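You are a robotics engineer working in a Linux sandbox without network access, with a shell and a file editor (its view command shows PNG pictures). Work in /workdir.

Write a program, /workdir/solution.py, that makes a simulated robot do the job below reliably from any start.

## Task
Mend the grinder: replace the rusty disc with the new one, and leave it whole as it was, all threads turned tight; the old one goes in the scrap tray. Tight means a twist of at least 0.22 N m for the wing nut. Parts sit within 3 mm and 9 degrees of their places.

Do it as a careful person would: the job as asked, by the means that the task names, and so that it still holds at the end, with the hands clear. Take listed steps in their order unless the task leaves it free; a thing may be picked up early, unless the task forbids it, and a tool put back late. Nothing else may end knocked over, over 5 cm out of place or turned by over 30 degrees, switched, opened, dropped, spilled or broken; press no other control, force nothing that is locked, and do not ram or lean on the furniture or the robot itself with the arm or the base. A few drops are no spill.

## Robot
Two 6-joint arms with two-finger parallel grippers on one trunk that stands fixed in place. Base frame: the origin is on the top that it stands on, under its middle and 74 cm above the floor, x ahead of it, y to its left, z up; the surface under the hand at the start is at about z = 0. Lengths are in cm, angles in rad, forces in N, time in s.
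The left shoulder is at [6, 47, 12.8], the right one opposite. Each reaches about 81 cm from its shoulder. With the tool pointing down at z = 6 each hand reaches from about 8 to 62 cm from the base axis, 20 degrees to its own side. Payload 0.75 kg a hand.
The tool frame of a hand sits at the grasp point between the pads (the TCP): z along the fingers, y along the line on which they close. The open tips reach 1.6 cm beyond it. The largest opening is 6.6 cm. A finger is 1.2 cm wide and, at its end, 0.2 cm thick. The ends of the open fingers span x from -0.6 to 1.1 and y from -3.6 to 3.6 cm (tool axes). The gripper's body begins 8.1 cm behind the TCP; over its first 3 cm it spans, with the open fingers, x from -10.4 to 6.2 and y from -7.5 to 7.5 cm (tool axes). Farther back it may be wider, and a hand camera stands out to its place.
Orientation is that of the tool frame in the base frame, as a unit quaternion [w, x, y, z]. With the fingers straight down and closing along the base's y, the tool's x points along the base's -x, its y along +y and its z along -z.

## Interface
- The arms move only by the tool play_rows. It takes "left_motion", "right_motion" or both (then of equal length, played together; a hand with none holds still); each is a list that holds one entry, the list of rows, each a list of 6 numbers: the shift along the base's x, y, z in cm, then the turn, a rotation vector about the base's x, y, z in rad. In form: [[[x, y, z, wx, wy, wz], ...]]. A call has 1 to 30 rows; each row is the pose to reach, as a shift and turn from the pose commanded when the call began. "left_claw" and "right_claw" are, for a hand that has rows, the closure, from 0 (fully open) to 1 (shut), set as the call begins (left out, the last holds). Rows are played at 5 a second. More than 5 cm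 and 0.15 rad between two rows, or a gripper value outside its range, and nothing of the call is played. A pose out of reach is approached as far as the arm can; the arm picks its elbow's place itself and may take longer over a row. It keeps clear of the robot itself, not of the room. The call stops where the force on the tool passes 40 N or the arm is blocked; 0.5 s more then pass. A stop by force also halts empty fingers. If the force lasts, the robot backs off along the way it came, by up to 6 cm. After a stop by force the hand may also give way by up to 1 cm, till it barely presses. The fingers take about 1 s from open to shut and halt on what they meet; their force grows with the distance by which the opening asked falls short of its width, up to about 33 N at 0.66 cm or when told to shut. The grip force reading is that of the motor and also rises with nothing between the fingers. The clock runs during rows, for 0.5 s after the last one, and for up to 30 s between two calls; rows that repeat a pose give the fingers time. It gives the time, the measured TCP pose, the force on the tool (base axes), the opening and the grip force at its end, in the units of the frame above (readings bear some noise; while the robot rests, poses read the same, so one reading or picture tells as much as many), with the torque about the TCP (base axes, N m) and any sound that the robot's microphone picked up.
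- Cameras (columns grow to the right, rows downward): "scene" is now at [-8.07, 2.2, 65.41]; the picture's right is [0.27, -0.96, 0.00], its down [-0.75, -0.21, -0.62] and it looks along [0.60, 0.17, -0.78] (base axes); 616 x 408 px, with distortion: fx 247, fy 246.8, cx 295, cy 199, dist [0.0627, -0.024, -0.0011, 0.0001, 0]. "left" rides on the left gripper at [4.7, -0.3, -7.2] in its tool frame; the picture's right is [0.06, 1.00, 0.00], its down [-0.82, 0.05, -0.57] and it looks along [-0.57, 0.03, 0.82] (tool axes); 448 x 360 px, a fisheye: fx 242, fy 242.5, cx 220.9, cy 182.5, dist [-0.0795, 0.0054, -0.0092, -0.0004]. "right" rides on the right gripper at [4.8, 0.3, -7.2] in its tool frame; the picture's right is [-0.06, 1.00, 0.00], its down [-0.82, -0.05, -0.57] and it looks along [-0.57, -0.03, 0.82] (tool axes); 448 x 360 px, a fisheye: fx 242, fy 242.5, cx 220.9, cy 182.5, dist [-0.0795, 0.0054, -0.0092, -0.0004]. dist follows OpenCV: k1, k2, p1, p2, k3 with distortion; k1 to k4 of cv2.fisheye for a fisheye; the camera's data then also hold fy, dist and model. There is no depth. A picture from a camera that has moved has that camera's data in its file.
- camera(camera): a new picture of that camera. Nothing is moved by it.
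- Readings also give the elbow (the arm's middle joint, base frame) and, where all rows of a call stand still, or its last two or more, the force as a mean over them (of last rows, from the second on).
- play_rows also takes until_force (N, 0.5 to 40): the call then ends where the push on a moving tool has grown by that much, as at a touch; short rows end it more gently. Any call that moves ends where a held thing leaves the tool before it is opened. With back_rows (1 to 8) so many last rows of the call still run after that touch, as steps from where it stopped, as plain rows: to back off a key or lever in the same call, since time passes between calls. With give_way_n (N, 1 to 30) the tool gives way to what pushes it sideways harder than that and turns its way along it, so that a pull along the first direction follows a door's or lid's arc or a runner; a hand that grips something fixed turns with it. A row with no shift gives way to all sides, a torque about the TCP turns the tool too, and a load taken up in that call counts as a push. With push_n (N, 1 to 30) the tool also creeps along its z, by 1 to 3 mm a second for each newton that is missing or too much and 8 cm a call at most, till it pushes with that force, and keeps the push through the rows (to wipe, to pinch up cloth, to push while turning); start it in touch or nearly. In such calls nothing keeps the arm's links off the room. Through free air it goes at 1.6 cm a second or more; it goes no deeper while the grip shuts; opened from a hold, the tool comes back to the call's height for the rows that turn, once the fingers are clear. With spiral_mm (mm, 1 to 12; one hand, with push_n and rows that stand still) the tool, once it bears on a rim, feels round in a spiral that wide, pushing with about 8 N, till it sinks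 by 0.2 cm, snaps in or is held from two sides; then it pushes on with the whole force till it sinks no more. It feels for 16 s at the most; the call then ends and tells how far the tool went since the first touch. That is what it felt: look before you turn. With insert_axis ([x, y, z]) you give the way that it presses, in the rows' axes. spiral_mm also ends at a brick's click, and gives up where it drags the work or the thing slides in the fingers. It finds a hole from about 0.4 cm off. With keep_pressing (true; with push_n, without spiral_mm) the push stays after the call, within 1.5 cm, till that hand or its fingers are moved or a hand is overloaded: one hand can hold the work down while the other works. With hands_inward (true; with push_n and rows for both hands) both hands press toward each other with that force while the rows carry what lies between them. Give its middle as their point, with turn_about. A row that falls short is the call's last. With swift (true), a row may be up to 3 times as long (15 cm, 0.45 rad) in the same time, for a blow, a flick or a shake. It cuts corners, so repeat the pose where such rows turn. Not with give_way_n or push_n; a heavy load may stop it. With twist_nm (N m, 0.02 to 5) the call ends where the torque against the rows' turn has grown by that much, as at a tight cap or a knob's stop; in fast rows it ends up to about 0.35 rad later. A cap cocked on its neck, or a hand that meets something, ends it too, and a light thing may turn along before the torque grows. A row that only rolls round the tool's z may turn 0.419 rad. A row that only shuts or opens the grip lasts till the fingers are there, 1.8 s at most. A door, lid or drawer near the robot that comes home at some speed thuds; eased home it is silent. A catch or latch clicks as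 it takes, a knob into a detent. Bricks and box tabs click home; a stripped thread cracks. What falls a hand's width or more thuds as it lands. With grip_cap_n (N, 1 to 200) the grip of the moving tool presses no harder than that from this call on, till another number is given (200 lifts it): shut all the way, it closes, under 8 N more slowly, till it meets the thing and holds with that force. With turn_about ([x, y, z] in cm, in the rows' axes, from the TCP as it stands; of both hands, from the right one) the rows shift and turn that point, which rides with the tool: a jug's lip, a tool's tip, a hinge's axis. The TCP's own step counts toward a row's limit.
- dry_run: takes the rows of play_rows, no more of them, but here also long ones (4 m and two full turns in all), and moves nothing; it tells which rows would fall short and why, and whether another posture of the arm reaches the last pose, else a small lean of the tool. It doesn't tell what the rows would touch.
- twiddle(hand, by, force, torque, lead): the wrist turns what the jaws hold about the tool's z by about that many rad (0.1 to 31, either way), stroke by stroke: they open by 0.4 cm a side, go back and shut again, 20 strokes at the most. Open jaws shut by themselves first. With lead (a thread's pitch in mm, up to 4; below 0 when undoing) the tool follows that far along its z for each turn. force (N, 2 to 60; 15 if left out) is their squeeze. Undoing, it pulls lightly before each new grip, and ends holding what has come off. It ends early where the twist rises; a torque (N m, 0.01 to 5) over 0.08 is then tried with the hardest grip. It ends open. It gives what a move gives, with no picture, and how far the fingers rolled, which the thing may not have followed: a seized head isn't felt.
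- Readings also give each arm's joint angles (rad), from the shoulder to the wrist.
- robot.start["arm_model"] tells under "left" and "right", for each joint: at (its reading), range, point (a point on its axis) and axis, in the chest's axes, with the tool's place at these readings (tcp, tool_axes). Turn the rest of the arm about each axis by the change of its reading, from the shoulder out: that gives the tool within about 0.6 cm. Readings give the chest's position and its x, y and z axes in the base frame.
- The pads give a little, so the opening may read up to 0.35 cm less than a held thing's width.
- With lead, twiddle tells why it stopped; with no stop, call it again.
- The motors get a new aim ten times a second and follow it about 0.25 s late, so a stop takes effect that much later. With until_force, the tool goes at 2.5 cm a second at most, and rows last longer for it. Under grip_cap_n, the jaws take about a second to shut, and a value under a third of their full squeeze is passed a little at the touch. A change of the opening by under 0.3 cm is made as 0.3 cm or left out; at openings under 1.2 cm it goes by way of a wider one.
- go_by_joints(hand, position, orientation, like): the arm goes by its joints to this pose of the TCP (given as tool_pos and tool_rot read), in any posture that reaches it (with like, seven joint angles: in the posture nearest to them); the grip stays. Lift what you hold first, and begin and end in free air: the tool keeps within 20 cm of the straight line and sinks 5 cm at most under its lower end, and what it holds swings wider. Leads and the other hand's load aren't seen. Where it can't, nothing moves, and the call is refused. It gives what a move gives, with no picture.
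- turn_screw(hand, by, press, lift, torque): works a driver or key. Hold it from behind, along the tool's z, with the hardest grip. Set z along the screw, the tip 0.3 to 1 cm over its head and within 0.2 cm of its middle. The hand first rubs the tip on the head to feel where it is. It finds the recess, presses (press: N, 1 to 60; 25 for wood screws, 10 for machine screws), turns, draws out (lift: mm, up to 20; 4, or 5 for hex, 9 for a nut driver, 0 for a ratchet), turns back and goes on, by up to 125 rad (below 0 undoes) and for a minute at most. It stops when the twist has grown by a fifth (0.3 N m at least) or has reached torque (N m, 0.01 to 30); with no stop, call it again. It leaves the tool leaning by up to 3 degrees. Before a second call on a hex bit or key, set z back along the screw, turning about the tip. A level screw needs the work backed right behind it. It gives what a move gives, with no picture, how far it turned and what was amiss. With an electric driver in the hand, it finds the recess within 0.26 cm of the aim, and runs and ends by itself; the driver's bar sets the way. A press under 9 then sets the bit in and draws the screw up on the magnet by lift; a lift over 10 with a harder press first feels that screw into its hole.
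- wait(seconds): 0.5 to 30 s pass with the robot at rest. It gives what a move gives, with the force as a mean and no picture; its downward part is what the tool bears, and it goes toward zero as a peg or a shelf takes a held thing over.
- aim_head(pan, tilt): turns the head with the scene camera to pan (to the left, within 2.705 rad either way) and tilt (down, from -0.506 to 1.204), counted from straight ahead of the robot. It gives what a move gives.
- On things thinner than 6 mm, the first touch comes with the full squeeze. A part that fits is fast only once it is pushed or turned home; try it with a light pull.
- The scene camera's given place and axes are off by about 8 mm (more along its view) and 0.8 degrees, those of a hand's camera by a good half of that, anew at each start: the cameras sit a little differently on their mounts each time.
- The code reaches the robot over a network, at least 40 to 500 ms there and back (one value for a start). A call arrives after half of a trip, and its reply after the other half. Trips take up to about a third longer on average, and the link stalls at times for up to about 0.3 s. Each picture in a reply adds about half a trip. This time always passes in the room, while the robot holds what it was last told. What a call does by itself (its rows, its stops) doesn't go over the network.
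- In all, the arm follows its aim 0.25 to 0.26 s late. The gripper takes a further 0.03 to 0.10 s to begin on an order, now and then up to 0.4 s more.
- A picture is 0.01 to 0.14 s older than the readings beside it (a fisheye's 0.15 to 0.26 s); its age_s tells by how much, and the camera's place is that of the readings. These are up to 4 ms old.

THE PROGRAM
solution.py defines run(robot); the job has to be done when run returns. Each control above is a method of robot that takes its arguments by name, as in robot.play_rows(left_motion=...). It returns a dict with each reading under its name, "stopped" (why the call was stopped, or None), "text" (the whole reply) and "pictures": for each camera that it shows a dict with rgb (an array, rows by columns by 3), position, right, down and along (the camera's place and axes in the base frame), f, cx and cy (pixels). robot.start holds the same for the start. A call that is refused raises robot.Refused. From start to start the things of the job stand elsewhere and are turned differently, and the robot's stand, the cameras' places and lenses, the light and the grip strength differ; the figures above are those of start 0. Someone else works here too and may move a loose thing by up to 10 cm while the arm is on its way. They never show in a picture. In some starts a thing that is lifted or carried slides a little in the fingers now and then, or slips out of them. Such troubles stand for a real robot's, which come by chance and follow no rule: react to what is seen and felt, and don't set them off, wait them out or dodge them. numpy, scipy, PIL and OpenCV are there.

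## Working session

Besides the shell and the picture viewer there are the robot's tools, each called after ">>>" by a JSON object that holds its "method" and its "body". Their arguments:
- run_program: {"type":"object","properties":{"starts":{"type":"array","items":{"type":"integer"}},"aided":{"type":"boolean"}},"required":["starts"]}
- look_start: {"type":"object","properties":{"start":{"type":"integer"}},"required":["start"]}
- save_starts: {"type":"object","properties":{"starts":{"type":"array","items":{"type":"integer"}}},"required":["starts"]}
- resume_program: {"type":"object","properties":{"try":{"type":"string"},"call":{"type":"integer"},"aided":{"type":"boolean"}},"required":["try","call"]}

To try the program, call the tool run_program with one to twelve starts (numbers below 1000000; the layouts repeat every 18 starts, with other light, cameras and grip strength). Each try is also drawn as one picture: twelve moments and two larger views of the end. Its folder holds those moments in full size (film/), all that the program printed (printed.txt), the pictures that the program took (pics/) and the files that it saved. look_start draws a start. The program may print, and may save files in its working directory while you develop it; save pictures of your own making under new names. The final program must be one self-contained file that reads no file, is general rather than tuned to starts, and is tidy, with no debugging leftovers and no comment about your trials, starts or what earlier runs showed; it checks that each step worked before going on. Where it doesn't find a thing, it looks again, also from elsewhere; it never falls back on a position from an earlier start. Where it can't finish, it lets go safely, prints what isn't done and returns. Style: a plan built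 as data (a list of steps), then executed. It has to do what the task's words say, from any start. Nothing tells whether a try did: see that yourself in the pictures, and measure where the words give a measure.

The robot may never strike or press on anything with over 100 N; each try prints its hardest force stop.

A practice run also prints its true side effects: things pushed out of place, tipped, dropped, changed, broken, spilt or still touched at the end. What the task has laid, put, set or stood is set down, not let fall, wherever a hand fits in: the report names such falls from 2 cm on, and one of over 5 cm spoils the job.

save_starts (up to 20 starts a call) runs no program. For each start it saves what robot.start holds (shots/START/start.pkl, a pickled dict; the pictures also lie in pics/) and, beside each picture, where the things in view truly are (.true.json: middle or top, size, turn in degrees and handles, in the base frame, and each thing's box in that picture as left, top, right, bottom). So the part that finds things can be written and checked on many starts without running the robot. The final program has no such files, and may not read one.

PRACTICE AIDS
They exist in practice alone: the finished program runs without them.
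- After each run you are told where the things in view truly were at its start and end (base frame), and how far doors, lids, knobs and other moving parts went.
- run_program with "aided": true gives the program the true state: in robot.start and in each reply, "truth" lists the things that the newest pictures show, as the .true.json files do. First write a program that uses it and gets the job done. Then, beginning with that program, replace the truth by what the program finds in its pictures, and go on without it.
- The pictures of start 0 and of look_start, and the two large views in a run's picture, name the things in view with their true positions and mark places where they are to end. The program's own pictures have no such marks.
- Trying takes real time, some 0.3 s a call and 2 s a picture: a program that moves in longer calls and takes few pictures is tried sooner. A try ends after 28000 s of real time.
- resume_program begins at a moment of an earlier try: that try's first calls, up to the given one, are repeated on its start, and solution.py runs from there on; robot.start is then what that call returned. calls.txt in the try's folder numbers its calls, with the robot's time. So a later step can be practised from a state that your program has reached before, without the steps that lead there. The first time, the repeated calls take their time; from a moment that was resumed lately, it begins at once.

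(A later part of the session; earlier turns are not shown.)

```bash
cd /workdir && cat src/c_vision.py src/c2_table.py
```

```text
# ---------------------------------------------------------------- fitting shapes to pictures

EDGE = 0.035                    # brightness step that counts as half an edge
GOOD = 0.4                      # share of its outline by which a shape counts as found


class View:
    """A picture with its lens; T is where the camera is taken to be."""

    def __init__(self, picture):
        self.rgb = np.asarray(picture["rgb"])
        self.T = pose(picture["position"], orthonormal([picture[k] for k in ("right", "down", "along")]))
        self.focal = np.array([picture["f"], picture.get("fy", picture["f"])])
        self.centre = np.array([picture["cx"], picture["cy"]])
        self.dist = np.array(picture["dist"], float)
        self.fisheye = picture["model"] == "fisheye"
        height, width = self.rgb.shape[:2]
        self.size = np.array([width, height])
        self.pixels = np.stack(np.meshgrid(np.arange(width), np.arange(height)), -1)
        self.valid = np.zeros((height, width), bool)
        self.valid[2:-2, 2:-2] = True
        if self.fisheye:
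            self.valid &= np.linalg.norm((self.pixels - self.centre) / self.focal, axis=2) < 0.93
        image = self.rgb.astype(np.float32)
        self.image = cv2.GaussianBlur(image * float(0.6 / np.percentile(image[self.valid], 85)), (0, 0), 0.6)
        self.hiding = []
        self._edge_maps = None

    def project(self, X):
        k = self.dist
        if self.fisheye:
            r = np.hypot(X[..., 0], X[..., 1]) + 1e-12
            t = np.arctan2(r, X[..., 2])
            s = np.minimum(t * t, 1.7)
            m = X[..., :2] * (t * (1 + s * (k[0] + s * (k[1] + s * (k[2] + s * k[3])))) / r)[..., None]
        else:
            x, y = X[..., 0] / X[..., 2], X[..., 1] / X[..., 2]
            r2 = x * x + y * y
            s = np.minimum(r2, 2.5)
            g = 1 + s * (k[0] + s * (k[1] + s * k[4]))
            m = np.stack([x * g + 2 * k[2] * x * y + k[3] * (r2 + 2 * x * x),
                          y * g + 2 * k[3] * x * y + k[2] * (r2 + 2 * y * y)], -1)
        return m * self.focal + self.centre

    def index(self, uv):
        i = np.clip(np.round(uv), 0, self.size - 1).astype(int)
        return i[..., 1], i[..., 0]

    def shows(self, X):
        """Which points (camera frame) lie in the picture, unhidden."""
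        shown = self.valid[self.index(self.project(X))] & (X[:, 2] > 0.3 * np.linalg.norm(X, axis=1))
        for shape, T in self.hiding:
            back = inv(T)
            shown[shown] = ~shape.hides(back[:3, 3], apply(back, X[shown]), 0.1)
        return shown

    def outline(self, shape, T, spacing):
        """Points of the shape's visible edges, their pixels and their normals in the picture."""
        points, tangents = shape.outline(inv(T)[:3, 3], spacing)
        X = apply(T, points)
        uv = self.project(X)
        along = unit(self.project(X + 0.01 * tangents @ T[:3, :3].T) - uv)
        shown = self.shows(X)
        return points[shown], uv[shown], (along[:, ::-1] * [1, -1])[shown]

    def edges_across(self, uv, normals, reach):
        """Offsets and strengths of the four clearest edges along each normal."""
        offsets = np.arange(-reach - 1, reach + 1.01, 0.5)
        profile = 0
        for side in (-1.2, 0, 1.2):
            at = uv + side * normals[:, ::-1] * [1, -1]
            grid = (at[:, None] + normals[:, None] * offsets[:, None]).astype(np.float32)
            profile = profile + cv2.remap(self.image, grid, None, cv2.INTER_CUBIC,
                                          borderMode=cv2.BORDER_REPLICATE) / 3
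        slope = np.linalg.norm(profile[:, 2:] - profile[:, :-2], axis=2)
        a, b, c = slope[:, :-2], slope[:, 1:-1], slope[:, 2:]
        peaks = np.where((b >= a) & (b > c), b, 0)
        where = offsets[2:-2] + 0.25 * (a - c) / np.minimum(a - 2 * b + c, -1e-6)
        best = np.argsort(-peaks, 1)[:, :4]
        power = np.take_along_axis(peaks, best, 1) ** 2
        return np.where(power > 0, np.take_along_axis(where, best, 1), 0), power / (power + EDGE ** 2)

    def edge_maps(self):
        """Edge strength for each of twelve directions, coarsely and finely blurred."""
        if self._edge_maps is None:
            gx, gy = (cv2.Sobel(self.image, cv2.CV_32F, *d) / 8 for d in ((1, 0), (0, 1)))
            xx, xy, yy = (gx * gx).sum(2), (gx * gy).sum(2), (gy * gy).sum(2)
            power = xx + yy + 1e-9
            maps = []
            for a in np.arange(12) * PI / 12:
                c, s = math.cos(a), math.sin(a)
                share = (c * c * xx + 2 * c * s * xy + s * s * yy) / power
                maps.append((share ** 4 * power / (power + EDGE ** 2) * self.valid).astype(np.float32))
            self._edge_maps = [np.stack([cv2.GaussianBlur(cv2.dilate(m, disk(grow)), (0, 0), blur) for m in maps])
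                               for grow, blur in ((5, 2.5), (3, 1.2))]
        return self._edge_maps


def disk(size):
    return cv2.getStructuringElement(cv2.MORPH_ELLIPSE, (size, size))


class Fit:
    """A pose in the camera frame, its covariance, and the share of the outline found in the picture."""

    def __init__(self, T, cov, score=0.0, count=0, strain=0.0):
        self.T, self.cov, self.score, self.count, self.strain = T, cov, score, count, strain

    def is_good(self, least=GOOD):
        return self.score > least and self.count > 40

    def luck(self):
        """What a search may add to the score of so few points by chance."""
        return 25 / max(self.count, 1)

    def merit(self):
        return self.score * self.count / (self.count + 15) - 0.003 * self.strain


def edge_rates(view, T, points, normals):
    X = apply(T, points)
    uv = view.project(X)
    g = np.stack([np.sum((view.project(X + 0.01 * T[:3, k]) - uv) * normals, 1) * 100 for k in range(3)], 1)
    return np.c_[g, np.cross(points, g)]


def refine(view, shape, T, guess, cov, spacing=0.01, reaches=(5, 3, 2)):
    """Draws the shape's outline from T onto the nearest edges, held to the guess by cov."""
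    stiffness = np.linalg.inv(cov)
    for reach in reaches:
        points, uv, normals = view.outline(shape, T, spacing)
        if len(points) < 12:
            return Fit(T, cov)
        offsets, strength = view.edges_across(uv, normals, reach)
        J, pull, step = edge_rates(view, T, points, normals), step_between(guess, T), np.zeros(6)
        for width in np.geomspace(max(reach / 2, 0.7), max(reach / 6, 0.5), 6):
            w = strength * np.exp(-0.5 * ((offsets - (J @ step)[:, None]) / width) ** 2)
            total = w.sum(1) + 1e-9
            weight = total / (total + 0.25) / (1 + width * width)
            H = J.T @ (J * weight[:, None]) + stiffness
            step = np.linalg.solve(H, J.T @ (weight * (w * offsets).sum(1) / total) - stiffness @ pull)
        T = moved(T, step)
    found = (strength * np.exp(-0.5 * ((offsets - (J @ step)[:, None]) / 0.7) ** 2)).max(1)
    pull = step_between(guess, T)
    return Fit(T, np.linalg.inv(H), found.mean(), len(points), pull @ stiffness @ pull)


def search(view, shape, guess, cov, spacing=0.01, tries=2500, finalists=4):
    """The best pose of the shape within cov of the guess, by a random search and refinement."""
    points, _, normals = view.outline(shape, guess, spacing)
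    if len(points) < 12:
        return Fit(guess, cov)
    rng = np.random.default_rng(0)
    pick = rng.permutation(len(points))[:200]
    points, normals = points[pick], normals[pick]
    bins = np.round(np.arctan2(normals[:, 1], normals[:, 0]) / PI * 12).astype(int) % 12
    root = np.linalg.cholesky(cov)
    J = edge_rates(view, guess, points, normals) @ root
    metric = J.T @ J / len(points)

    def scores(Z, maps):
        steps = Z @ root.T
        X = apply(guess, points @ rot(steps[:, 3:]).transpose(0, 2, 1) + steps[:, None, :3])
        return maps[(bins, *view.index(view.project(X)))].mean(1) - 0.002 * np.sum(Z * Z, 1)

    coarse, fine = view.edge_maps()
    Z = rng.normal(size=(tries, 6))
    Z = np.vstack([np.zeros(6), Z[np.argsort(-scores(Z, coarse))[:31]]])
    for maps, pixels in ((coarse, 5), (coarse, 3), (coarse, 2.5), (fine, 2), (fine, 1.5), (fine, 1)):
        jitter = np.linalg.cholesky(np.linalg.inv(6 * metric / pixels ** 2 + 4 * np.eye(6)))
        brood = Z[:, None] + rng.normal(size=(len(Z), 20, 6)) @ jitter.T
        brood[:, 0] = Z
        score = scores(brood.reshape(-1, 6), maps).reshape(len(Z), -1)
        Z = brood[np.arange(len(Z)), score.argmax(1)]
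    chosen = []
    for z in Z[np.argsort(-score.max(1))]:
        if len(chosen) < finalists and all((z - y) @ metric @ (z - y) > 1 for y in chosen):
            chosen.append(z)
    return max((refine(view, shape, moved(guess, root @ z), guess, cov, spacing) for z in chosen), key=Fit.merit)


# ---------------------------------------------------------------- colours on the table

CELL = 0.25
GRID = np.stack(np.meshgrid(np.arange(-4, 60, CELL), np.arange(-46, 46, CELL), indexing="ij"), -1)

# Lower and upper bounds of log(red / green), log(blue / green) and log(brightness), less those of the table.
STEEL = (-0.55, 0.17, -0.75), (-0.1, 0.8, 2)
BRASS = (-0.4, -3, -1.2), (0.35, -0.2, 2)
RED = (0.27, 0.0, -1.5), (3, 0.5, 0.3)
RUST = (0.09, -0.1, -1.4), (0.45, 0.35, -0.2)
GREEN = (-3, -0.3, -2), (-0.5, 0.35, 1)
WHITE = (-0.6, 0.12, 0.1), (-0.05, 0.9, 3)


def overhead(view, height):
    """The picture's colours on a level plane, cell by cell, against the table's; NaN where it is hidden."""
    level = np.log(cv2.GaussianBlur(view.rgb.astype(np.float32), (0, 0), 0.6) + 4)
    tints = np.stack([level[..., 0] - level[..., 1], level[..., 2] - level[..., 1], level.mean(2)], -1)
    wooden = view.valid & (tints[..., 0] > 0.1) & (tints[..., 1] < -0.12) & (tints[..., 2] > 3.8)
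    tints -= np.median(tints[wooden if wooden.any() else view.valid], 0)
    X = apply(inv(view.T) @ up(height), np.pad(GRID, ((0, 0), (0, 0), (0, 1))))
    cells = cv2.remap(tints, view.project(X).astype(np.float32), None, cv2.INTER_LINEAR)
    cells[~view.shows(X.reshape(-1, 3)).reshape(X.shape[:2])] = np.nan
    return cells


def blobs(view, colour, height):
    """The cells of each patch of a colour."""
    cells = overhead(view, height)
    mask = np.all((cells > colour[0]) & (cells < colour[1]), -1)
    count, labels = cv2.connectedComponents(cv2.dilate(mask.astype(np.uint8), disk(11)))
    return [GRID[mask & (labels == k)] for k in range(1, count)]


def patches(view, colour, height, area):
    """Poses on the table under the patches of a colour that cover about so many square cm, y along each."""
    found = []
    for points in blobs(view, colour, height):
        if 0.3 < len(points) * CELL ** 2 / area < 3:
            x, y = np.linalg.eigh(np.cov(points.T))[1][:, 1]
            found.append(pose((*points.mean(0), 0)) @ spin(math.atan2(-x, y)))
    return found


def leaflets(view):
    """Large white patches, as cards that stand on their near edge and lean back."""
    cards = []
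    for points in blobs(view, WHITE, 0):
        if len(points) * CELL ** 2 > 75:
            foot = np.pad(cv2.convexHull(points.astype(np.float32))[:, 0], ((0, 0), (0, 1))).astype(float)
            cards.append((foot, foot + [8, 0, 27]))
    return Shape(cards)


def room_on_table(view):
    """For each cell, the distance to the nearest one that is not seen to be bare table."""
    cells = overhead(view, 0)
    seen = np.isfinite(cells[..., 0])
    red, blue, light = np.moveaxis(np.nan_to_num(cells), 2, 0)

    def near(values, reach):
        return cv2.GaussianBlur(values, (0, 0), reach / CELL)
    bare = seen & (np.abs(near(red, 0.6)) < 0.09) & (np.abs(near(blue, 0.6)) < 0.11) & (near(light, 0.6) > -0.8)
    bare &= near(red - 0.2 * light, 1.3) > -0.07
    return cv2.distanceTransform(np.pad(bare, 1).astype(np.uint8), cv2.DIST_L2, 5)[1:-1, 1:-1] * CELL
```

```bash
cd /workdir && cat src/d_arm.py src/d2_space.py
```

```text
# ---------------------------------------------------------------- the arms and their calibration

FULL_OPENING = 6.6
EVENLY = (1, 1, 0.7, 4, 4, 4)       # how much each shift and turn counts toward a miss


class Trouble(Exception):
    """A step did not work."""


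class Belief:
    """Kalman filter over what the readings leave out, over the grinder's pose and over that of one loose thing.

    Each arm has six joint offsets, the sag of two joints, its camera's place on the mount and a
    small local error that is forgotten as the arm moves on."""

    ARM = [0.012] * 3 + [0.045] * 3 + [1e-4] * 2 + [0.45, 0.45, 0.9] + [0.008] * 3 + [0.06] * 3 + [0.002] * 3
    SLOTS = {"grinder": slice(40, 46), "thing": slice(46, 52)}

    def __init__(self):
        self.P = spread(*self.ARM, *self.ARM, *[1] * 12)
        self.x = np.zeros(len(self.P))
        self.anchors = {slot: pose() for slot in self.SLOTS}

    def expect(self, slot, T, cov):
        """Starts afresh on the pose of the grinder or of the thing."""
        own = self.SLOTS[slot]
        self.x[own], self.P[own], self.P[:, own] = 0, 0, 0
        self.P[own, own], self.anchors[slot] = cov, T

    def place(self, slot, x=None):
        return moved(self.anchors[slot], (self.x if x is None else x)[self.SLOTS[slot]])

    def predict(self, model):
        """A pose that depends on the state, its derivative and its covariance."""
        T = model(self.x)
        J = np.stack([step_between(T, model(self.x + e)) * 1e6 for e in np.eye(len(self.x)) * 1e-6], 1)
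        return T, J, J @ self.P @ J.T

    def update(self, model, fit):
        """Takes in a measured pose unless it contradicts what is known."""
        noise = 2 * fit.cov
        start = self.x.copy()
        for _ in range(2):
            T, J, cov = self.predict(model)
            surprise = step_between(T, fit.T) + J @ (self.x - start)
            weight = np.linalg.inv(cov + noise)
            if surprise @ weight @ surprise > 60:
                self.x = start
                return False
            gain = self.P @ J.T @ weight
            self.x = start + gain @ surprise
        self.P -= gain @ (cov + noise) @ gain.T
        return True

    def as_seen(self, view, slot):
        return lambda x: inv(view.place(x)) @ self.place(slot, x)

    def take_in(self, view, slot, fit):
        """A fit of the grinder or the thing in a hand's picture tells on its place and on the camera's."""
        done = self.update(self.as_seen(view, slot), fit)
        view.T = view.place(self.x)
        return done

    def sight(self, view, slot, shape, spacing, least=GOOD):
        """Finds the grinder or the thing near where it is believed to be."""
        guess, _, cov = self.predict(self.as_seen(view, slot))
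        fit = search(view, shape, guess, 3 * cov, spacing)
        return fit.is_good(least) and self.take_in(view, slot, fit)

    def unsettle(self, shift):
        """The grinder stands loose: it may have been nudged by about so many cm."""
        own = self.SLOTS["grinder"]
        self.P[own, own] += spread(shift, shift, 0, 0, 0, shift / 8)

    def forget(self, first, share):
        local = slice(first + 14, first + 20)
        self.x[local] *= share
        self.P[local] *= share
        self.P[:, local] *= share
        self.P[local, local] += (1 - share * share) * spread(*self.ARM[14:])


class Arm:
    """One arm. Poses are true ones: the readings corrected by the belief.

    The joints are soft, so the command leads them by their sag and friction. Where the command stands
    (told) and how much a load adds to the sag are kept up to date by a small Kalman filter."""

    JOINTS = [0, 1, 3, 4, 5, 6]
    SAG = np.array([[5.3e-4, -2.1e-4], [0, 2.6e-4]])        # shoulder and elbow, in rad for each cm of their levers
    FRICTION = np.array([0, 2.5e-4, 1.7e-4, 0, 0, 0])

    def __init__(self, link, belief, side):
        self.link, self.belief, self.side = link, belief, side
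        self.sign = 1 if side == "left" else -1
        self.first = 0 if side == "left" else len(Belief.ARM)
        model, chest = link.last["arm_model"][side], np.array(link.last["chest position"])
        self.zero, self.limits, axes, points = (np.array(model[k], float)[self.JOINTS]
                                                for k in ("at", "range", "axis", "point"))
        self.axes, self.points = unit(axes), points + chest
        self.rest = pose(model["tcp"] + chest, orthonormal(model["tool_axes"]))
        self.mount = inv(self.read_pose()) @ View(link.last["pictures"][side]).T
        self.load, self.doubt = 0.0, spread(*[0.25] * 3, *[0.007] * 3, 0)
        self.told = self.command(self.posed())
        self.seen_at = self.joints()

    def reading(self, name):
        return self.link.last[f"{self.side}_{name}"]

    def joints(self):
        return np.array(self.reading("joint angles"))[self.JOINTS]

    def read_pose(self):
        w, x, y, z = self.reading("tool_rot")
        return pose(self.reading("tool_pos"), Rotation.from_quat([x, y, z, w]).as_matrix())

    def chain(self, q):
        """The tool's pose and Jacobian at these joint angles."""
        T, axes, points = pose(), [], []
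        for axis, point, R in zip(self.axes, self.points, rot(self.axes * (q - self.zero)[:, None])):
            axes.append(T[:3, :3] @ axis)
            points.append(apply(T, point))
            T = T @ pose(point - R @ point, R)
        T = T @ self.rest
        return T, np.vstack([np.cross(axes, T[:3, 3] - points).T, np.transpose(axes)])

    def correction(self, q, x):
        """Takes the pose read at joint angles q to the true one."""
        x = x[self.first:]
        read, J = self.chain(q)
        true = self.chain(q + x[:6] - np.r_[0, x[6:8] * J[2, 1:3], 0, 0, 0])[0]
        return shifted(true, x[14:20]) @ inv(read)

    def tool(self):
        return self.correction(self.joints(), self.belief.x) @ self.read_pose()

    def camera_mount(self, x=None):
        return moved(self.mount, (self.belief.x if x is None else x)[self.first + 8:self.first + 14])

    def solve(self, T, q, true=True):
        """Joint angles near q for a true (or a read) pose."""
        q = q.copy()
        for _ in range(40):
            now, J = self.chain(q)
            miss = gap(self.correction(q, self.belief.x) @ now if true else now, T)
            if norm(miss * [1, 1, 1, 30, 30, 30]) < 0.003:
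                return q
            change = np.linalg.solve(J.T @ J + 1e-4 * np.eye(6), J.T @ miss)
            q += change / max(1, np.abs(change).max() / 0.3)
        return None

    def posture(self, goal):
        """Joint angles for a true pose; None if it is out of reach."""
        q = self.joints()
        q[5] -= step_between(self.tool(), pose(R=goal[:3, :3]))[5] * self.sign
        q = self.solve(goal, q)
        if q is None:
            return None
        q[5] = wrap(q[5])
        return q if self.allows(q) else None

    def within_reach(self, goal):
        """The pose, drawn toward the shoulder if it lies a little too far out."""
        inward = unit((self.points[0] - goal[:3, 3]) * [1, 1, 0])
        nearer = (pose(inward * step) @ goal for step in range(8))
        return next((T for T in nearer if self.posture(T) is not None), goal)

    def sweep(self, start, end):
        """The poses that a glide from one pose to another passes; none if either is out of reach."""
        a, b = self.posture(start), self.posture(end)
        if a is None or b is None:
            return []
        count = math.ceil(max(norm(gap(start, end)[:3]) / 1.5, np.abs(b - a).max() / 0.15)) + 1
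        return [pose(p, (self.correction(q, self.belief.x) @ self.chain(q)[0])[:3, :3])
                for p, q in zip(np.linspace(start[:3, 3], end[:3, 3], count), np.linspace(a, b, count))]

    def allows(self, q):
        """Whether the joints are within their ranges and the wrist is not behind the trunk."""
        if q is None:
            return False
        x, y, _ = apply(self.chain(q)[0], -20 * Z)
        return (x > 7 or y * self.sign > 10) and np.all((q > self.limits[:, 0] + 0.03) & (q < self.limits[:, 1] - 0.03))

    def spare_shoulder(self, q, shoulder):
        """The same place with the sticky shoulder left where it is, at the cost of a slight lean."""
        J, q = self.chain(q)[1][:3], q.copy()
        q[2:5] -= np.linalg.solve(J[:, 2:5], J[:, 1]) * (shoulder - q[1])
        q[1] = shoulder
        return q

    def posed(self):
        """The joint angles that give the pose read."""
        q = self.solve(self.read_pose(), self.joints(), true=False)
        return self.joints() if q is None else q

    def levers(self, q):
        return self.chain(q)[1][2] * [0, 1, 1, 0, 0, 0]

    def friction(self, q):
        return 0.0024 + self.FRICTION * np.abs(self.levers(q))

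    def command(self, q, way=0):
        """The command that holds the joints at q, or draws them there from one way."""
        levers = self.levers(q)
        return q + np.r_[0, self.SAG @ levers[1:3], 0, 0, 0] + self.load * levers + way * self.friction(q)

    def learn(self, miss, noise, size):
        """Takes in by how much the joints overshot a move of that size through free air."""
        T, J = self.chain(self.told)
        rates = np.c_[np.linalg.pinv(J, 1e-4) @ carry(pose(R=T[:3, :3])), -self.levers(self.told)]
        rates[:, :3] = rates[:, :3] @ T[:3, :3].T
        self.doubt += spread(*[0.03] * 3, *[0.001] * 3, 0) * (1 + 3 * min(size, 1))
        cov = rates @ self.doubt @ rates.T + spread(*noise)
        if miss @ np.linalg.solve(cov, miss) < 100:
            gain = self.doubt @ rates.T @ np.linalg.inv(cov)
            change = gain @ miss
            self.told, self.load = self.told + rates[:, :6] @ change[:6], self.load + change[6]
            self.doubt -= gain @ cov @ gain.T

    def play(self, path, claw=None, **options):
        """Commands one set of joint angles after the other, and keeps track of the command."""
        if claw is not None:
            options[f"{self.side}_claw"] = float(np.clip(claw, 0, 1))
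        origin = self.chain(self.told)[0]
        options[f"{self.side}_motion"] = [[gap(origin, self.chain(q)[0]).tolist() for q in path]]
        reply = self.link.call("play_rows", **options)
        if not reply["stopped"] and "out of reach" not in reply["text"]:
            self.told = path[-1].copy()
            return reply
        row = re.search(r"row (\d+).*on the row's line", reply["stopped"] or "")
        if row:
            before, after = [self.told, *path][min(int(row[1]), len(path)) - 1:][:2]
            J = self.chain(after)[1]
            way = J @ (after - before)
            self.told = before + (after - before) * (way @ J @ (self.posed() - before)) / (way @ way + 1e-6)
        else:
            self.told = self.posed()
        self.doubt += spread(*[0.4] * 3, *[0.01] * 3, 0)
        return reply

    def glide(self, goal, speed=2.5, free=True, **options):
        """One straight move, which is learnt from if it goes through free air; else the tool may end pressing."""
        end = self.posture(goal)
        if end is None:
            raise Trouble(f"the {self.side} hand cannot reach {np.round(goal[:3, 3], 1)}")
        start, read = self.posed(), self.read_pose()
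        if abs(end[1] - start[1]) < 0.005:
            end = self.spare_shoulder(end, start[1])
        shift = self.chain(end)[0][:3, 3] - read[:3, 3]
        count = math.ceil(max(norm(shift) / speed, norm((end - start)[[0, 3, 4, 5]]) / 0.1, 1))
        last, path = start, []
        for t in np.arange(1, count + 1) / count:
            between = start + (end - start) * t
            q = self.solve(pose(read[:3, 3] + shift * t, self.chain(between)[0][:3, :3]), between, true=False)
            q = q if self.allows(q) else between
            way, last = np.sign(q - last) * (np.abs(q - last) * count > 0.0012), q
            path.append(self.command(q, way))
        path = [(self.told + path[0]) / 2] * (norm(path[0] - self.told) > 0.06) + path
        path += [path[-1]] * 2 + [self.command(end)] * 2
        for first in range(-(-len(path) % 30), len(path), 30):
            reply = self.play(path[max(first, 0):first + 30], **options)
            if reply["stopped"]:
                return reply
        if free:
            now = self.posed()
            stuck = (now - start) * way < 0.001
            self.learn(now - end, np.hypot(0.0025, stuck * self.friction(end)), np.abs(end - start).max())
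        return reply

    def move(self, goal, within=None, speed=2.5, weights=EVENLY, **options):
        """Goes to a true pose through free air; with within, it corrects until it lies so many cm near."""
        for _ in range(1 if within is None else 8):
            if within is not None and norm(gap(self.tool(), goal) * weights) < within:
                return
            if self.glide(goal, speed, **options)["stopped"]:
                raise Trouble(f"the {self.side} arm was stopped: {self.link.last['stopped']}")
            if norm(gap(self.tool(), goal)[:3]) > 2.5 or norm(self.reading("contact_force")) > 23:
                raise Trouble(f"something holds the {self.side} arm back")

    def bear(self, depth):
        """Sets the command so far below (or above) the place where the arm bears on nothing."""
        q = self.posed()
        aim = self.command(q) + np.linalg.pinv(self.chain(q)[1], 1e-4) @ [0, 0, -depth, 0, 0, 0]
        return self.play([*np.linspace(self.told, aim, 4)[1:], aim, aim])

    def comes_free(self):
        """Whether what the jaws hold follows a light upward pull."""
        start = self.tool()[2, 3]
        self.bear(-0.5)
        if self.tool()[2, 3] - start > 0.15:
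            return True
        self.bear(0)
        return False

    def wound(self):
        """The wrist's commanded roll, anticlockwise from above."""
        return self.sign * self.told[5]

    def roll(self, angle, **options):
        """Turns the wrist alone, anticlockwise from above; tells whether it was stopped."""
        end = self.told + np.r_[np.zeros(5), self.sign * angle]
        return self.play(np.linspace(self.told, end, math.ceil(abs(angle) / 0.3) + 1)[1:], **options)["stopped"]

    def grip(self, opening):
        """Opens the jaws to so many cm, or shuts them on a load that is yet to be felt; gives the opening."""
        self.play([self.told], claw=1 - opening / FULL_OPENING, grip_cap_n=200 if opening else 30)
        self.doubt[6], self.doubt[:, 6] = 0, 0
        self.load, self.doubt[6, 6] = (0.0, 0.0) if opening else (self.load, 2.5e-4 ** 2)
        return self.reading("opening")

    def look(self):
        """A new picture from the hand's camera, whose place as a function of the state is view.place."""
        view = View(self.link.call("camera", camera=self.side)["pictures"][self.side])
        q, read = self.joints(), self.read_pose()
        self.belief.forget(self.first, math.exp(-norm((q - self.seen_at) * [4, 4, 4, 2, 2, 0.5]) - 0.03))
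        self.seen_at = q
        view.place = lambda x: self.correction(q, x) @ read @ self.camera_mount(x)
        view.T = view.place(self.belief.x)
        view.finger_marks, covers = fingers(max(self.reading("opening"), 0))
        view.hiding = [(covers, inv(self.camera_mount()))]
        return view

    def check_mount(self, view):
        """Finds the camera's place on the hand from the empty fingers in its picture."""
        def model(x):
            return inv(self.camera_mount(x))
        guess, _, cov = self.belief.predict(model)
        covers, view.hiding = view.hiding[0][0], []
        fit = search(view, view.finger_marks, guess, 2 * cov + spread(*[0.05] * 3, *[0.004] * 3))
        fit.cov = fit.cov + spread(*[0.02] * 3, *[0.002] * 3)
        done = fit.score > 0.45 and self.belief.update(model, fit)
        view.T, view.hiding = view.place(self.belief.x), [(covers, model(self.belief.x))]
        return done


class Link:
    """The robot, with its newest readings."""

    def __init__(self, robot):
        self.robot, self.last = robot, robot.start

    def call(self, name, **arguments):
        try:
            reply = getattr(self.robot, name)(**arguments)
        except self.robot.Refused as refusal:
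            raise Trouble(f"{name} was refused: {refusal}") from refusal
        if "time_s" in reply:
            self.last = reply
        return reply


# ---------------------------------------------------------------- finding a way for the hand

CRUISE = 23                     # height of the TCP at which hand and load clear the grinder
CLUTTER = 3.2                   # height of the things that lie about on the table
ASIDES = [pose()] + [pose(p) for reach in (4, 8, 12) for p in ring(reach, 0, 8)]


def hand_points(opening):
    """Points all over the hand, in the tool frame, but for the very ends of the fingers."""
    prisms = [block(-1.7, 1.7, -7.5, 7.5, -9.8, -6.6), block(-11, 3, -2.8, 2.8, -13.5, -8.1),
              block(2, 6.4, -1.5, 1.5, -9.5, -6), block(-4, 4, -4, 4, -22, -13)]
    tip, root = block(-0.4, 1, 0, 0.5, 0.9, 0)[0], block(-3.4, 3.2, 0, 3.8, -6.6, 0)[0]
    prisms += [tuple((face + [0, opening / 2, 0]) * [1, side, 1] for face in (tip, root)) for side in (1, -1)]
    points = []
    for a, b in prisms:
        counts = [math.ceil(norm(edge) / 1.2) + 1 for edge in (b[1] - b[0], b[3] - b[0], b[0] - a[0])]
        faces = np.linspace(a, b, counts[2])
        grid = np.linspace(*(np.linspace(faces[:, i], faces[:, k], counts[0]) for i, k in ((0, 1), (3, 2))), counts[1])
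        grid[1:-1, 1:-1, 1:-1] = np.nan
        points.append(grid[np.isfinite(grid[..., 0])])
    return np.vstack(points)


class Space:
    """The room that the points of an arm's hand and load have among obstacles and over the table."""

    def __init__(self, arm, points, obstacles, room):
        self.arm, self.points, self.obstacles, self.room = arm, points, obstacles, room

    def clearance(self, T):
        points = apply(T, self.points)
        cells = np.clip((points[:, :2] - GRID[0, 0]) / CELL, 0, np.array(self.room.shape) - 1).astype(int)
        floor = CLUTTER * ((self.room[tuple(cells.T)] < 0.5) & (self.points[:, 2] < -5))
        return min(self.obstacles.clearance(points), (points[:, 2] - floor).min())

    def is_clear(self, way, margin):
        sweeps = (self.arm.sweep(start, end) for start, end in zip(way, way[1:]))
        return all(sweep and all(self.clearance(T) > margin for T in sweep) for sweep in sweeps)

    def rising(self, T, top):
        return self.arm.within_reach(up(max(top - T[2, 3], 0)) @ T)

    def way_up(self, T, top=CRUISE):
        """Poses that lead from T up to a height, first aside if something hangs over it; None if there are none."""
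        margin = min(0.6, self.clearance(T) - 0.25)
        for out in (aside @ T for aside in ASIDES):
            if self.is_clear([T, out], margin) and self.is_clear([out, self.rising(out, top)], margin):
                return [out, self.rising(out, top)]
        return None

    def admits(self, T, margin=0.5):
        return self.clearance(T) > margin and self.arm.posture(T) is not None and self.way_up(T) is not None

    def lets_pass(self, way):
        """Whether the hand can get to the first of the poses and from there closely by things to the last."""
        return all(self.clearance(T) > 0.3 for T in way[::-1]) and self.is_clear(way, 0.3) and self.admits(way[0])

    def route(self, goal):
        """The poses to pass on the way to the goal: none where it is near and clear, else up, across and down."""
        now = self.arm.tool()
        margin = min(1, self.clearance(now), self.clearance(goal)) - 0.3
        if apart(now, goal) < 1.5 and self.is_clear([now, goal], margin):
            return []
        for top in (np.clip(max(now[2, 3], goal[2, 3]), 7, CRUISE), CRUISE):
            rise, fall = (self.way_up(T, top) or [self.rising(T, top)] for T in (now, goal))
            if self.is_clear([rise[-1], fall[-1]], 2.5):
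                break
        way = [now]
        for T in rise + fall[::-1]:
            if all(norm(gap(T, other) * EVENLY) > 1 for other in (way[-1], goal)):
                way.append(T)
        return way[1:]
```

```bash
cd /workdir && sed -n 1,400p src/e_job.py
```

```text
# ---------------------------------------------------------------- the things of the job

HOVER = 8                       # distance from which the hand looks at a thing
PITCH, THREAD = 0.1, 0.6
TIGHT = 0.33                    # N m, well over the 0.22 that are asked for, since the reading holds some friction
WRIST = 2.85                    # how far the wrist is wound either way
LAG = 0.35                      # how far a nut turns in the jaws till its wings bear on the fingers
PECKS = (0, 0), (0, 0), (0.12, 0), (-0.12, 0), (0, 0.12), (0, -0.12)
YAWS = 0, 0.8, -0.8, 1.6, -1.6, 2.4, -2.4, 3.0
LEANS = 0, 0.3, -0.3, 0.5, -0.5, 0.65, -0.65, 0.8, -0.8, 0.95, -0.95, 1.1, -1.1
LEDGES = 3.07, 12.6, 14.6, 16.3     # heights at which a dropped part may come to lie on the grinder
TUMBLED = spread(0.8, 0.8, 0.6, 0.15, 0.15, 0.15)
PAD = np.array([0.3, 0, TIP - 0.5])     # the point of the tool with which it pinches
OTHER = {"left": "right", "right": "left"}


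def hand(p, yaw, pitch=0.0, roll=0.0):
    return pose(p) @ spin(yaw) @ pose(R=rot([roll, pitch, 0])) @ DOWN


def tool_for(place, hold, yaw, period=0):
    """The tool's pose that has a part at a place, turned about it by whole periods to head nearest to yaw."""
    turn = wrap(yaw - heading(place @ inv(hold)))
    return place @ spin(round(turn / period) * period if period else turn) @ inv(hold)


class Thing:
    """Something to be found. A turn by period leaves it the same; patch is its colour, height and area.

    Its lies are the poses in which it rests on a level: upright, or toppled by one of the given turns."""

    def __init__(self, name, shape, period, patch, spacing, topples=(), tilt=0.02, least=GOOD):
        self.name, self.shape, self.period, self.patch = name, shape, period, patch
        self.spacing, self.least = spacing, least
        self.flat = spread(0.6, 0.6, 0.4, tilt, tilt, 0.15)
        self.lies = [pose()] + [shape.resting(rot(turn)) for turn in topples]
        self.place = None

    def fit_at(self, view, spot, cov, lie=pose(), *effort):
        return search(view, self.shape, inv(view.T) @ spot @ lie, about(lie, cov), self.spacing, *effort)

    def best_fit(self, view, spot, cov, lie=pose()):
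        """Its pose in a picture when it lies so near a spot, however it is turned there."""
        turns = np.arange(0, 2 * PI if lean(lie) else self.period or 0.1, 0.3)
        return max((self.fit_at(view, spot @ spin(turn), cov, lie, 2500, 2) for turn in turns), key=Fit.merit)

    def recognise(self, view, spots, body):
        """The fit that best shows it outside a body, with its spot, its lie and their spread; None if none does.

        Only if it rests on no level is it taken to lean on something."""
        found = []
        for cov in (self.flat, TUMBLED):
            for lie, spot in itertools.product(self.lies, spots):
                spot = levelled(view.T @ self.best_fit(view, spot, cov, lie).T @ inv(lie), spot[2, 3])
                fit = self.fit_at(view, spot, cov, lie)
                outside = body.clearance(apply(up(0.4) @ view.T @ fit.T, self.shape.points())) > -0.3
                if outside and fit.is_good(self.least + fit.luck()) and fit.strain < 12:
                    found.append((fit, spot, lie, cov))
                    if self.is_plain(fit, lie, cov):
                        return found[-1]
            if found:
                return max(found, key=lambda entry: entry[0].merit())
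        return None

    def is_plain(self, fit, lie, cov):
        return cov is self.flat and not lean(lie) and fit.is_good(self.least + fit.luck() + 0.1)


class Part(Thing):
    """A part of the grinder, which meets its shaft or stud at the height entry over its seat.

    The jaws close on its width, their tips so high over its foot and its axis so far ahead in the tool.
    Where that cannot be done, they make do with one of the pinches: a point, a direction and a width."""

    def __init__(self, name, side, looks, pinches, seat, entry, width, tips, ahead, seated=True):
        super().__init__(name, *looks)
        self.side, self.pinches, self.seat, self.entry, self.seated = side, pinches, seat, entry, seated
        self.width = self.span = width                      # span: the width by which it is now held
        self.grasp = inv(spin(PI / 2) @ pose((ahead, 0, tips + TIP)) @ DOWN)
        self.threaded = self.shape is NUT
        self.opening = 5.0 if self.threaded else width + 1.8
        self.rest = THREAD if self.threaded else 0.0        # how high over its seat it rests unscrewed
        self.rise = 0.0                                     # how high over its seat it now is on the thread
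        self.arm = self.seen = None                         # the arm that holds it, and its pose before that camera
        self.askew, self.pecks = False, itertools.cycle(PECKS)

    def hold(self):
        """Its pose in the tool that holds it."""
        return self.arm.camera_mount() @ self.seen

    def carried(self):
        return self.arm.tool() @ self.hold()

    def has_slipped(self):
        return self.arm.reading("opening") < 0.65 * self.span

    def is_astray(self):
        """Whether it is a nut in the hand that does not reach its stud."""
        return self.threaded and self.arm.side != self.side

    def comes_to_lie(self, place):
        self.arm, self.place, self.askew = None, place, False

    def proper_grips(self, T):
        """Poses of the tool that take it as it has to be held when it lies at T."""
        grips = [tool_for(T, self.grasp, yaw, self.period) for yaw in YAWS] if lean(T) < 0.4 else []
        return sorted(grips, key=lambda grip: abs(heading(grip)))

    def makeshift_grips(self, T):
        """Other poses of the tool with the width that they close on; first those that best help to right it."""
        grips, level = [], apply(T, self.shape.ends)[..., 2].min()
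        for point, direction, width in self.pinches:
            x, y, z = T[:3, :3] @ direction
            for yaw, pitch in itertools.product((math.atan2(-x, y), math.atan2(x, -y)) if abs(z) < 0.45 else (), LEANS):
                grip = hand(apply(T, point), yaw, pitch) @ pose(-PAD)
                grip = up(max(0, level + 0.1 - apply(grip, [(-0.1, 0, TIP), (0.75, 0, TIP)])[:, 2].min())) @ grip
                righting = lean(inv(grip) @ T) * (abs(T[2, 2]) < 0.7)
                grips.append((0.4 * abs(pitch) + 0.05 * (abs(yaw) + norm(point)) - righting, grip, width))
        return [entry[1:] for entry in sorted(grips, key=lambda entry: entry[0])]

    def pushes(self, T, way):
        """Poses of the shut hand with its tips just behind the part, the upright ones first."""
        points = apply(T, self.shape.points())
        offsets = points - points.mean(0)
        behind = (offsets @ way)[np.abs(np.cross(offsets, way)[:, 2]) < 1].min() - 0.8
        tips = *(points.mean(0) + behind * way)[:2], points[:, 2].min() + 0.45
        return (hand(tips, yaw, pitch) @ pose(-PAD - 0.5 * Z) for pitch in LEANS for yaw in YAWS)

    def settings(self, spot):
        """Its poses on a spot, held as it is: upright, then ever more askew as the hand leans less."""
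        hold = self.hold()
        leaning = [(hand((0, 0, 0), 0, pitch, roll) @ hold)[:3, :3] for pitch in LEANS for roll in LEANS[:9]]
        askew = sorted(map(self.shape.resting, leaning), key=lambda T: lean(T) + 0.4 * apply(T, Z)[2])
        for T in [pose()] + askew * self.askew:
            for yaw in YAWS:
                yield pose(spot[:3, 3]) @ spin(yaw - heading(T @ inv(hold))) @ T


def all_parts():
    def across(height, width):
        return [(Z * height, direction, width) for direction in ring(1, 0, 12)[:6]]
    new = (DISC, PI / 2, (STEEL, 1.3, 55), 0.008, (), 0.12), across(1.5, 2.7)
    rusty = (DISC, PI / 2, (RUST, 0.7, 55), 0.008, (), 0.12, 0.27), across(1.5, 2.7)
    collar = (COLLAR, 0, (BRASS, 1, 4.5), 0.006, [X * PI / 2]), across(0.5, 2.6) + [(Z * 0.5, Z, 1.0)]
    by_bar = [((0, y, 0.5), *way) for y in (2.5, -2.5, 5.2, -5.2) for way in ((X, 2.15), (Z, 1.0))]
    yoke = (YOKE, PI, (RED, 1, 30), 0.008, [Y * PI / 2, Y * PI, X * 2.85]), [(Z * 2.3, Y, 2.0)] + by_bar
    nut = (NUT, PI, (STEEL, 1, 1.5), 0.005, [Y * PI / 2, Y * 2, Y * PI]), [(Z * 0.6, X, 1.25), (Z * 1.3, Y, 3.4)]
    return [Part("new disc", "right", *new, up(12.2), 2.9, 2.7, 1.05, 0.3, seated=False),
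            Part("rusty disc", "left", *rusty, up(12.2), 2.9, 2.7, 1.05, 0.3),
            Part("brass collar", "right", *collar, up(14.2), 0.9, 2.6, 0.35, 0.3),
            Part("red yoke", "left", *yoke, up(15.3), 1.9, 2.15, 0.3, 0.3),
            Part("left nut", "left", *nut, pose((0, STUD_Y, 16.3)), 0.9, 1.25, 0.33, 0.05),
            Part("right nut", "right", *nut, pose((0, -STUD_Y, 16.3)), 0.9, 1.25, 0.33, 0.05)]


class Job:
    """The steps of the plan. Each starts from whatever state it finds, so it can be tried again."""

    def __init__(self, robot):
        self.link, self.belief = Link(robot), Belief()
        self.arms = {side: Arm(self.link, self.belief, side) for side in ("left", "right")}
        self.parts = {part.name: part for part in all_parts()}
        self.tray = Thing("scrap tray", TRAY, PI / 2, (GREEN, 1.2, 225), 0.01)
        self.leaflets, self.room = Shape(), np.zeros(GRID.shape[:2])
        self.out = set(self.arms)
        self.grinder_known = self.grinder_lost = False

    def grinder(self):
        return self.belief.place("grinder")

    def grinder_shape(self):
        seated = [(part.shape, up(part.rise) @ part.seat) for part in self.parts.values() if part.seated]
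        return Shape.joined([(FRAME, pose())] + seated)

    def body(self):
        return Shape.joined([(self.grinder_shape(), self.grinder())])

    def obstacles(self, sought=None):
        """The grinder, the robot and the leaflets; beside a sought part, also the other parts that lie about."""
        lying = [(part.shape, part.place) for part in self.parts.values()
                 if sought not in (None, part) and part.place is not None]
        return Shape.joined([(shape, pose()) for shape in (self.body(), ROBOT, self.leaflets)] + lying)

    def seat(self, part, height=0.0):
        return self.grinder() @ up(part.rise + height) @ part.seat

    def side_on(self, arm):
        """The heading at which the hand's camera looks along the yoke from the arm's own side."""
        return heading(self.grinder()) - arm.sign * PI / 2

    def load_of(self, arm):
        return next((part for part in self.parts.values() if part.arm is arm), None)

    # ------------------------------------------------------------ getting about

    def without_parts(self, room):
        """A map of the room on the table, less what the parts laid down take up."""
        for part in self.parts.values():
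            if part.place is not None:
                room = np.minimum(room, np.linalg.norm(GRID - part.place[:2, 3], axis=2) - 2)
        return room

    def space(self, arm, opening=None, sought=None):
        """The room for the hand as it now is, or for the empty hand at some opening."""
        part = None if opening else self.load_of(arm)
        load = apply(part.hold(), part.shape.points()) if part else np.zeros((0, 3))
        points = np.vstack([hand_points(opening or arm.reading("opening")), load])
        return Space(arm, points, self.obstacles(sought), self.without_parts(self.room))

    def travel(self, arm, goal, within=None):
        for T in self.space(arm).route(goal):
            arm.move(T)
        arm.move(goal, within)

    def park(self, side):
        if side in self.out:
            self.travel(self.arms[side], hand((21, 36 * self.arms[side].sign, 26), 0))
            self.out.discard(side)

    def use(self, side):
        """The arm of that side, with the other one out of its way."""
        self.park(OTHER[side])
        self.out.add(side)
        return self.arms[side]

    def withdraw(self):
        for side in self.arms:
            self.park(side)

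    # ------------------------------------------------------------ looking

    def scene(self):
        return View(self.link.call("camera", camera="scene")["pictures"]["scene"])

    def grinder_in(self, view, guesses, cov):
        shape = self.grinder_shape()
        fits = [search(view, shape, inv(view.T) @ T, cov, 0.008) for T in guesses]
        return max(fits, key=Fit.merit, default=Fit(pose(), cov))

    def find_grinder(self):
        """Finds it with the scene camera, by its red yoke or near where it was last seen."""
        self.withdraw()
        around = [pose((x, y, 0)) @ self.grinder() for x in range(-9, 10, 3) for y in range(-9, 10, 3)]
        for pan, tilt in ((0, 1.0), (0.5, 0.9), (-0.5, 0.9), (0, 0.7)):
            self.link.call("aim_head", pan=pan, tilt=tilt)
            view = self.scene()
            by_yoke = [T @ spin(turn) for T in patches(view, RED, 16, 30) for turn in (0, PI)]
            fit = self.grinder_in(view, around if self.grinder_known else by_yoke, spread(1, 1, 0.8, 0.015, 0.015, 0.1))
            if fit.is_good():
                self.belief.expect("grinder", levelled(view.T @ fit.T, 0), spread(1.3, 1.3, 0.1, 0.002, 0.002, 0.03))
                self.grinder_known, self.grinder_lost, self.leaflets = True, False, Shape()
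                view = self.overview()
                self.leaflets, self.room = leaflets(view), room_on_table(view)
                return
        raise Trouble("the grinder is nowhere to be seen")

    def calibrate(self, side):
        """Learns how the arm and its camera truly stand from three views of the grinder."""
        arm, good = self.use(side), 0
        arm.grip(FULL_OPENING)
        for x, y, z, yaw in ((-3.8, 3, 25, 0), (-0.8, 7, 24, -1.4), (-1.8, 6, 22.5, 0.6)):
            arm.move(arm.within_reach(self.grinder() @ hand((x, y * arm.sign, z), yaw * arm.sign)))
            view = arm.look()
            good += arm.check_mount(view) & self.sight_grinder(view)
        if good < 2:
            self.grinder_lost = True
            raise Trouble(f"the {side} hand's camera does not make out the grinder")

    def sight_grinder(self, view):
        return self.belief.sight(view, "grinder", self.grinder_shape(), 0.012)

    def check_grinder(self, view):
        if not self.sight_grinder(view):
            self.belief.unsettle(1.0)
            if not self.sight_grinder(view):
                self.grinder_lost = True
                raise Trouble("the grinder is not where it was")

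    def overview(self):
        """A picture of the table from the scene camera, put right by the grinder in it."""
        view = self.scene()
        fit = self.grinder_in(view, [self.grinder()], spread(1.2, 1.2, 1, 0.012, 0.012, 0.015))
        if fit.is_good():
            view.T = pose(self.grinder()[:3, 3] - (view.T @ fit.T)[:3, 3]) @ view.T
        view.hiding.append((self.obstacles(), inv(view.T)))
        return view

    def look(self, arm):
        """A picture from the hand, which also tells how its load now lies in the jaws."""
        view, part = arm.look(), self.load_of(arm)
        if part is None:
            return view
        if part.has_slipped():
            raise Trouble(f"the {part.name} has slipped from the jaws")
        fit = search(view, part.shape, part.seen, spread(0.12, 0.12, 0.12, 0.03, 0.03, 0.08), part.spacing)
        if not fit.is_good(part.least + 0.12):
            wide = search(view, part.shape, part.seen, spread(0.4, 0.4, 0.7, 0.15, 0.15, 0.25), part.spacing, 12000, 8)
            fit = wide if wide.score > fit.score + 0.03 else fit
        if fit.is_good(part.least):
            part.seen = fit.T
        proper = part.span == part.width and matches(part.grasp, part.hold(), 0.6, 0.45, 0.15)
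        part.askew = not (proper and fit.is_good(part.least))
        view.hiding.append((part.shape, part.seen))
        return view

    def look_about(self, arm):
        """A picture from the hand in which the grinder only hides things."""
        view = self.look(arm)
        if apart(arm.tool(), self.grinder()) < 14:
            self.sight_grinder(view)
        view.hiding.append((self.obstacles(), inv(view.T) @ up(-0.15)))
        return view

    def spots(self, view, thing):
        """The patches of a thing's colour in a picture, nearest first to where it was."""
        colour, height, area = thing.patch
        last, found = self.grinder() if thing.place is None else thing.place, patches(view, colour, height, area)
        if thing.place is not None and apart(last, self.grinder()) < 16:
            clearance = self.body().clearance
            on_ledges = [up(z) @ T for z in LEDGES for T in patches(view, colour, z + height, area)]
            found += [T for T in on_ledges if clearance(apply(T, [-0.3 * Z])) < 0.3 < clearance(apply(T, [Z]))]
        others = [part.place for part in self.parts.values()
                  if part is not thing and part.place is not None and part.threaded]
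        found = [T for T in found if all(apart(T, other) > 2 for other in others)]
        return sorted(found, key=lambda T: apart(T, last))[:4]

    def leads(self, thing, arms):
        """Places where a loose thing may be: where it was, then patches of its colour in ever more views."""
        if thing.place is not None:
            yield thing.place
            self.withdraw()
        yield from self.spots(self.overview(), thing)
        for arm in arms:
            for x, y, yaw in ((18, 20, 0), (22, 14, -1.6), (38, 12, -2.2), (34, 16, 0), (30, 32, 0)):
                self.travel(self.use(arm.side), hand((x, y * arm.sign, CRUISE), yaw * arm.sign))
                yield from self.spots(self.look_about(arm), thing)

    def viewpoints(self, arms, place):
        """Arms with poses from which their cameras see a place, the near and upright ones first."""
        spaces, around = [self.space(arm) for arm in arms], apply(place, ring(1.2, 0.9, 6))
        for extra, pitch, space, yaw in itertools.product((0, 5, 13), (0, 0.5, -0.5, 0.9, -0.9), spaces, YAWS):
            T = hand(place[:3, 3], yaw, pitch) @ up(-HOVER - extra)
            if space.obstacles.hides((T @ space.arm.camera_mount())[:3, 3], around).mean() < 0.4 and space.admits(T):
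                yield space.arm, T

    def examine(self, thing, arms, place):
        """Looks for a thing about a place, from more sides while in doubt, and makes it the belief's thing.

        Gives the arm that saw it, or None."""
        fit = None
        for looks in range(3):
            arm, goal = next(itertools.islice(self.viewpoints(arms, place), looks, None), (None, None))
            if arm is None:
                return None
            self.travel(self.use(arm.side), goal)
            view = self.look_about(arm)
            if not (fit and self.belief.sight(view, "thing", thing.shape, thing.spacing, thing.least + fit.luck())):
                spots = [place] + [T for T in self.spots(view, thing) if apart(T, place) < 12]
                found = thing.recognise(view, spots, self.body())
                if found is None:
                    return None
                fit, place, lie, cov = found
                self.belief.expect("thing", place @ lie, about(lie, cov))
                if not (self.belief.take_in(view, "thing", fit) and thing.is_plain(fit, lie, cov)):
                    continue
            thing.place = place
            return arm
        return None

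    def find(self, thing, arms):
        """Brings the first of the arms that can get there before a loose thing; gives that arm."""
        for place in self.leads(thing, arms):
            arm = self.examine(thing, arms, place)
            if arm:
                return arm
        raise Trouble(f"the {thing.name} is nowhere to be seen")

    # ------------------------------------------------------------ taking

    def grab(self, part):
        """Has the part in a hand, from its seat or from wherever it lies; gives the arm."""
        if part.arm is None:
            if not part.seated:
                self.pick_up(part)
            elif part.threaded:
                self.unscrew(part)
            else:
                self.take(self.reach_for(part, self.side_on(self.arms[part.side])), part, self.seat(part))
        return self.use(part.arm.side)

    def fetch(self, part):
        """Has the part properly in a hand; any other hold only serves to lay it down better."""
        for _ in range(3):
            arm = self.grab(part)
            if not (part.askew or part.is_astray()):
                return arm
            self.lay_aside(part.name)
        raise Trouble(f"the {part.name} cannot be held properly")
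```

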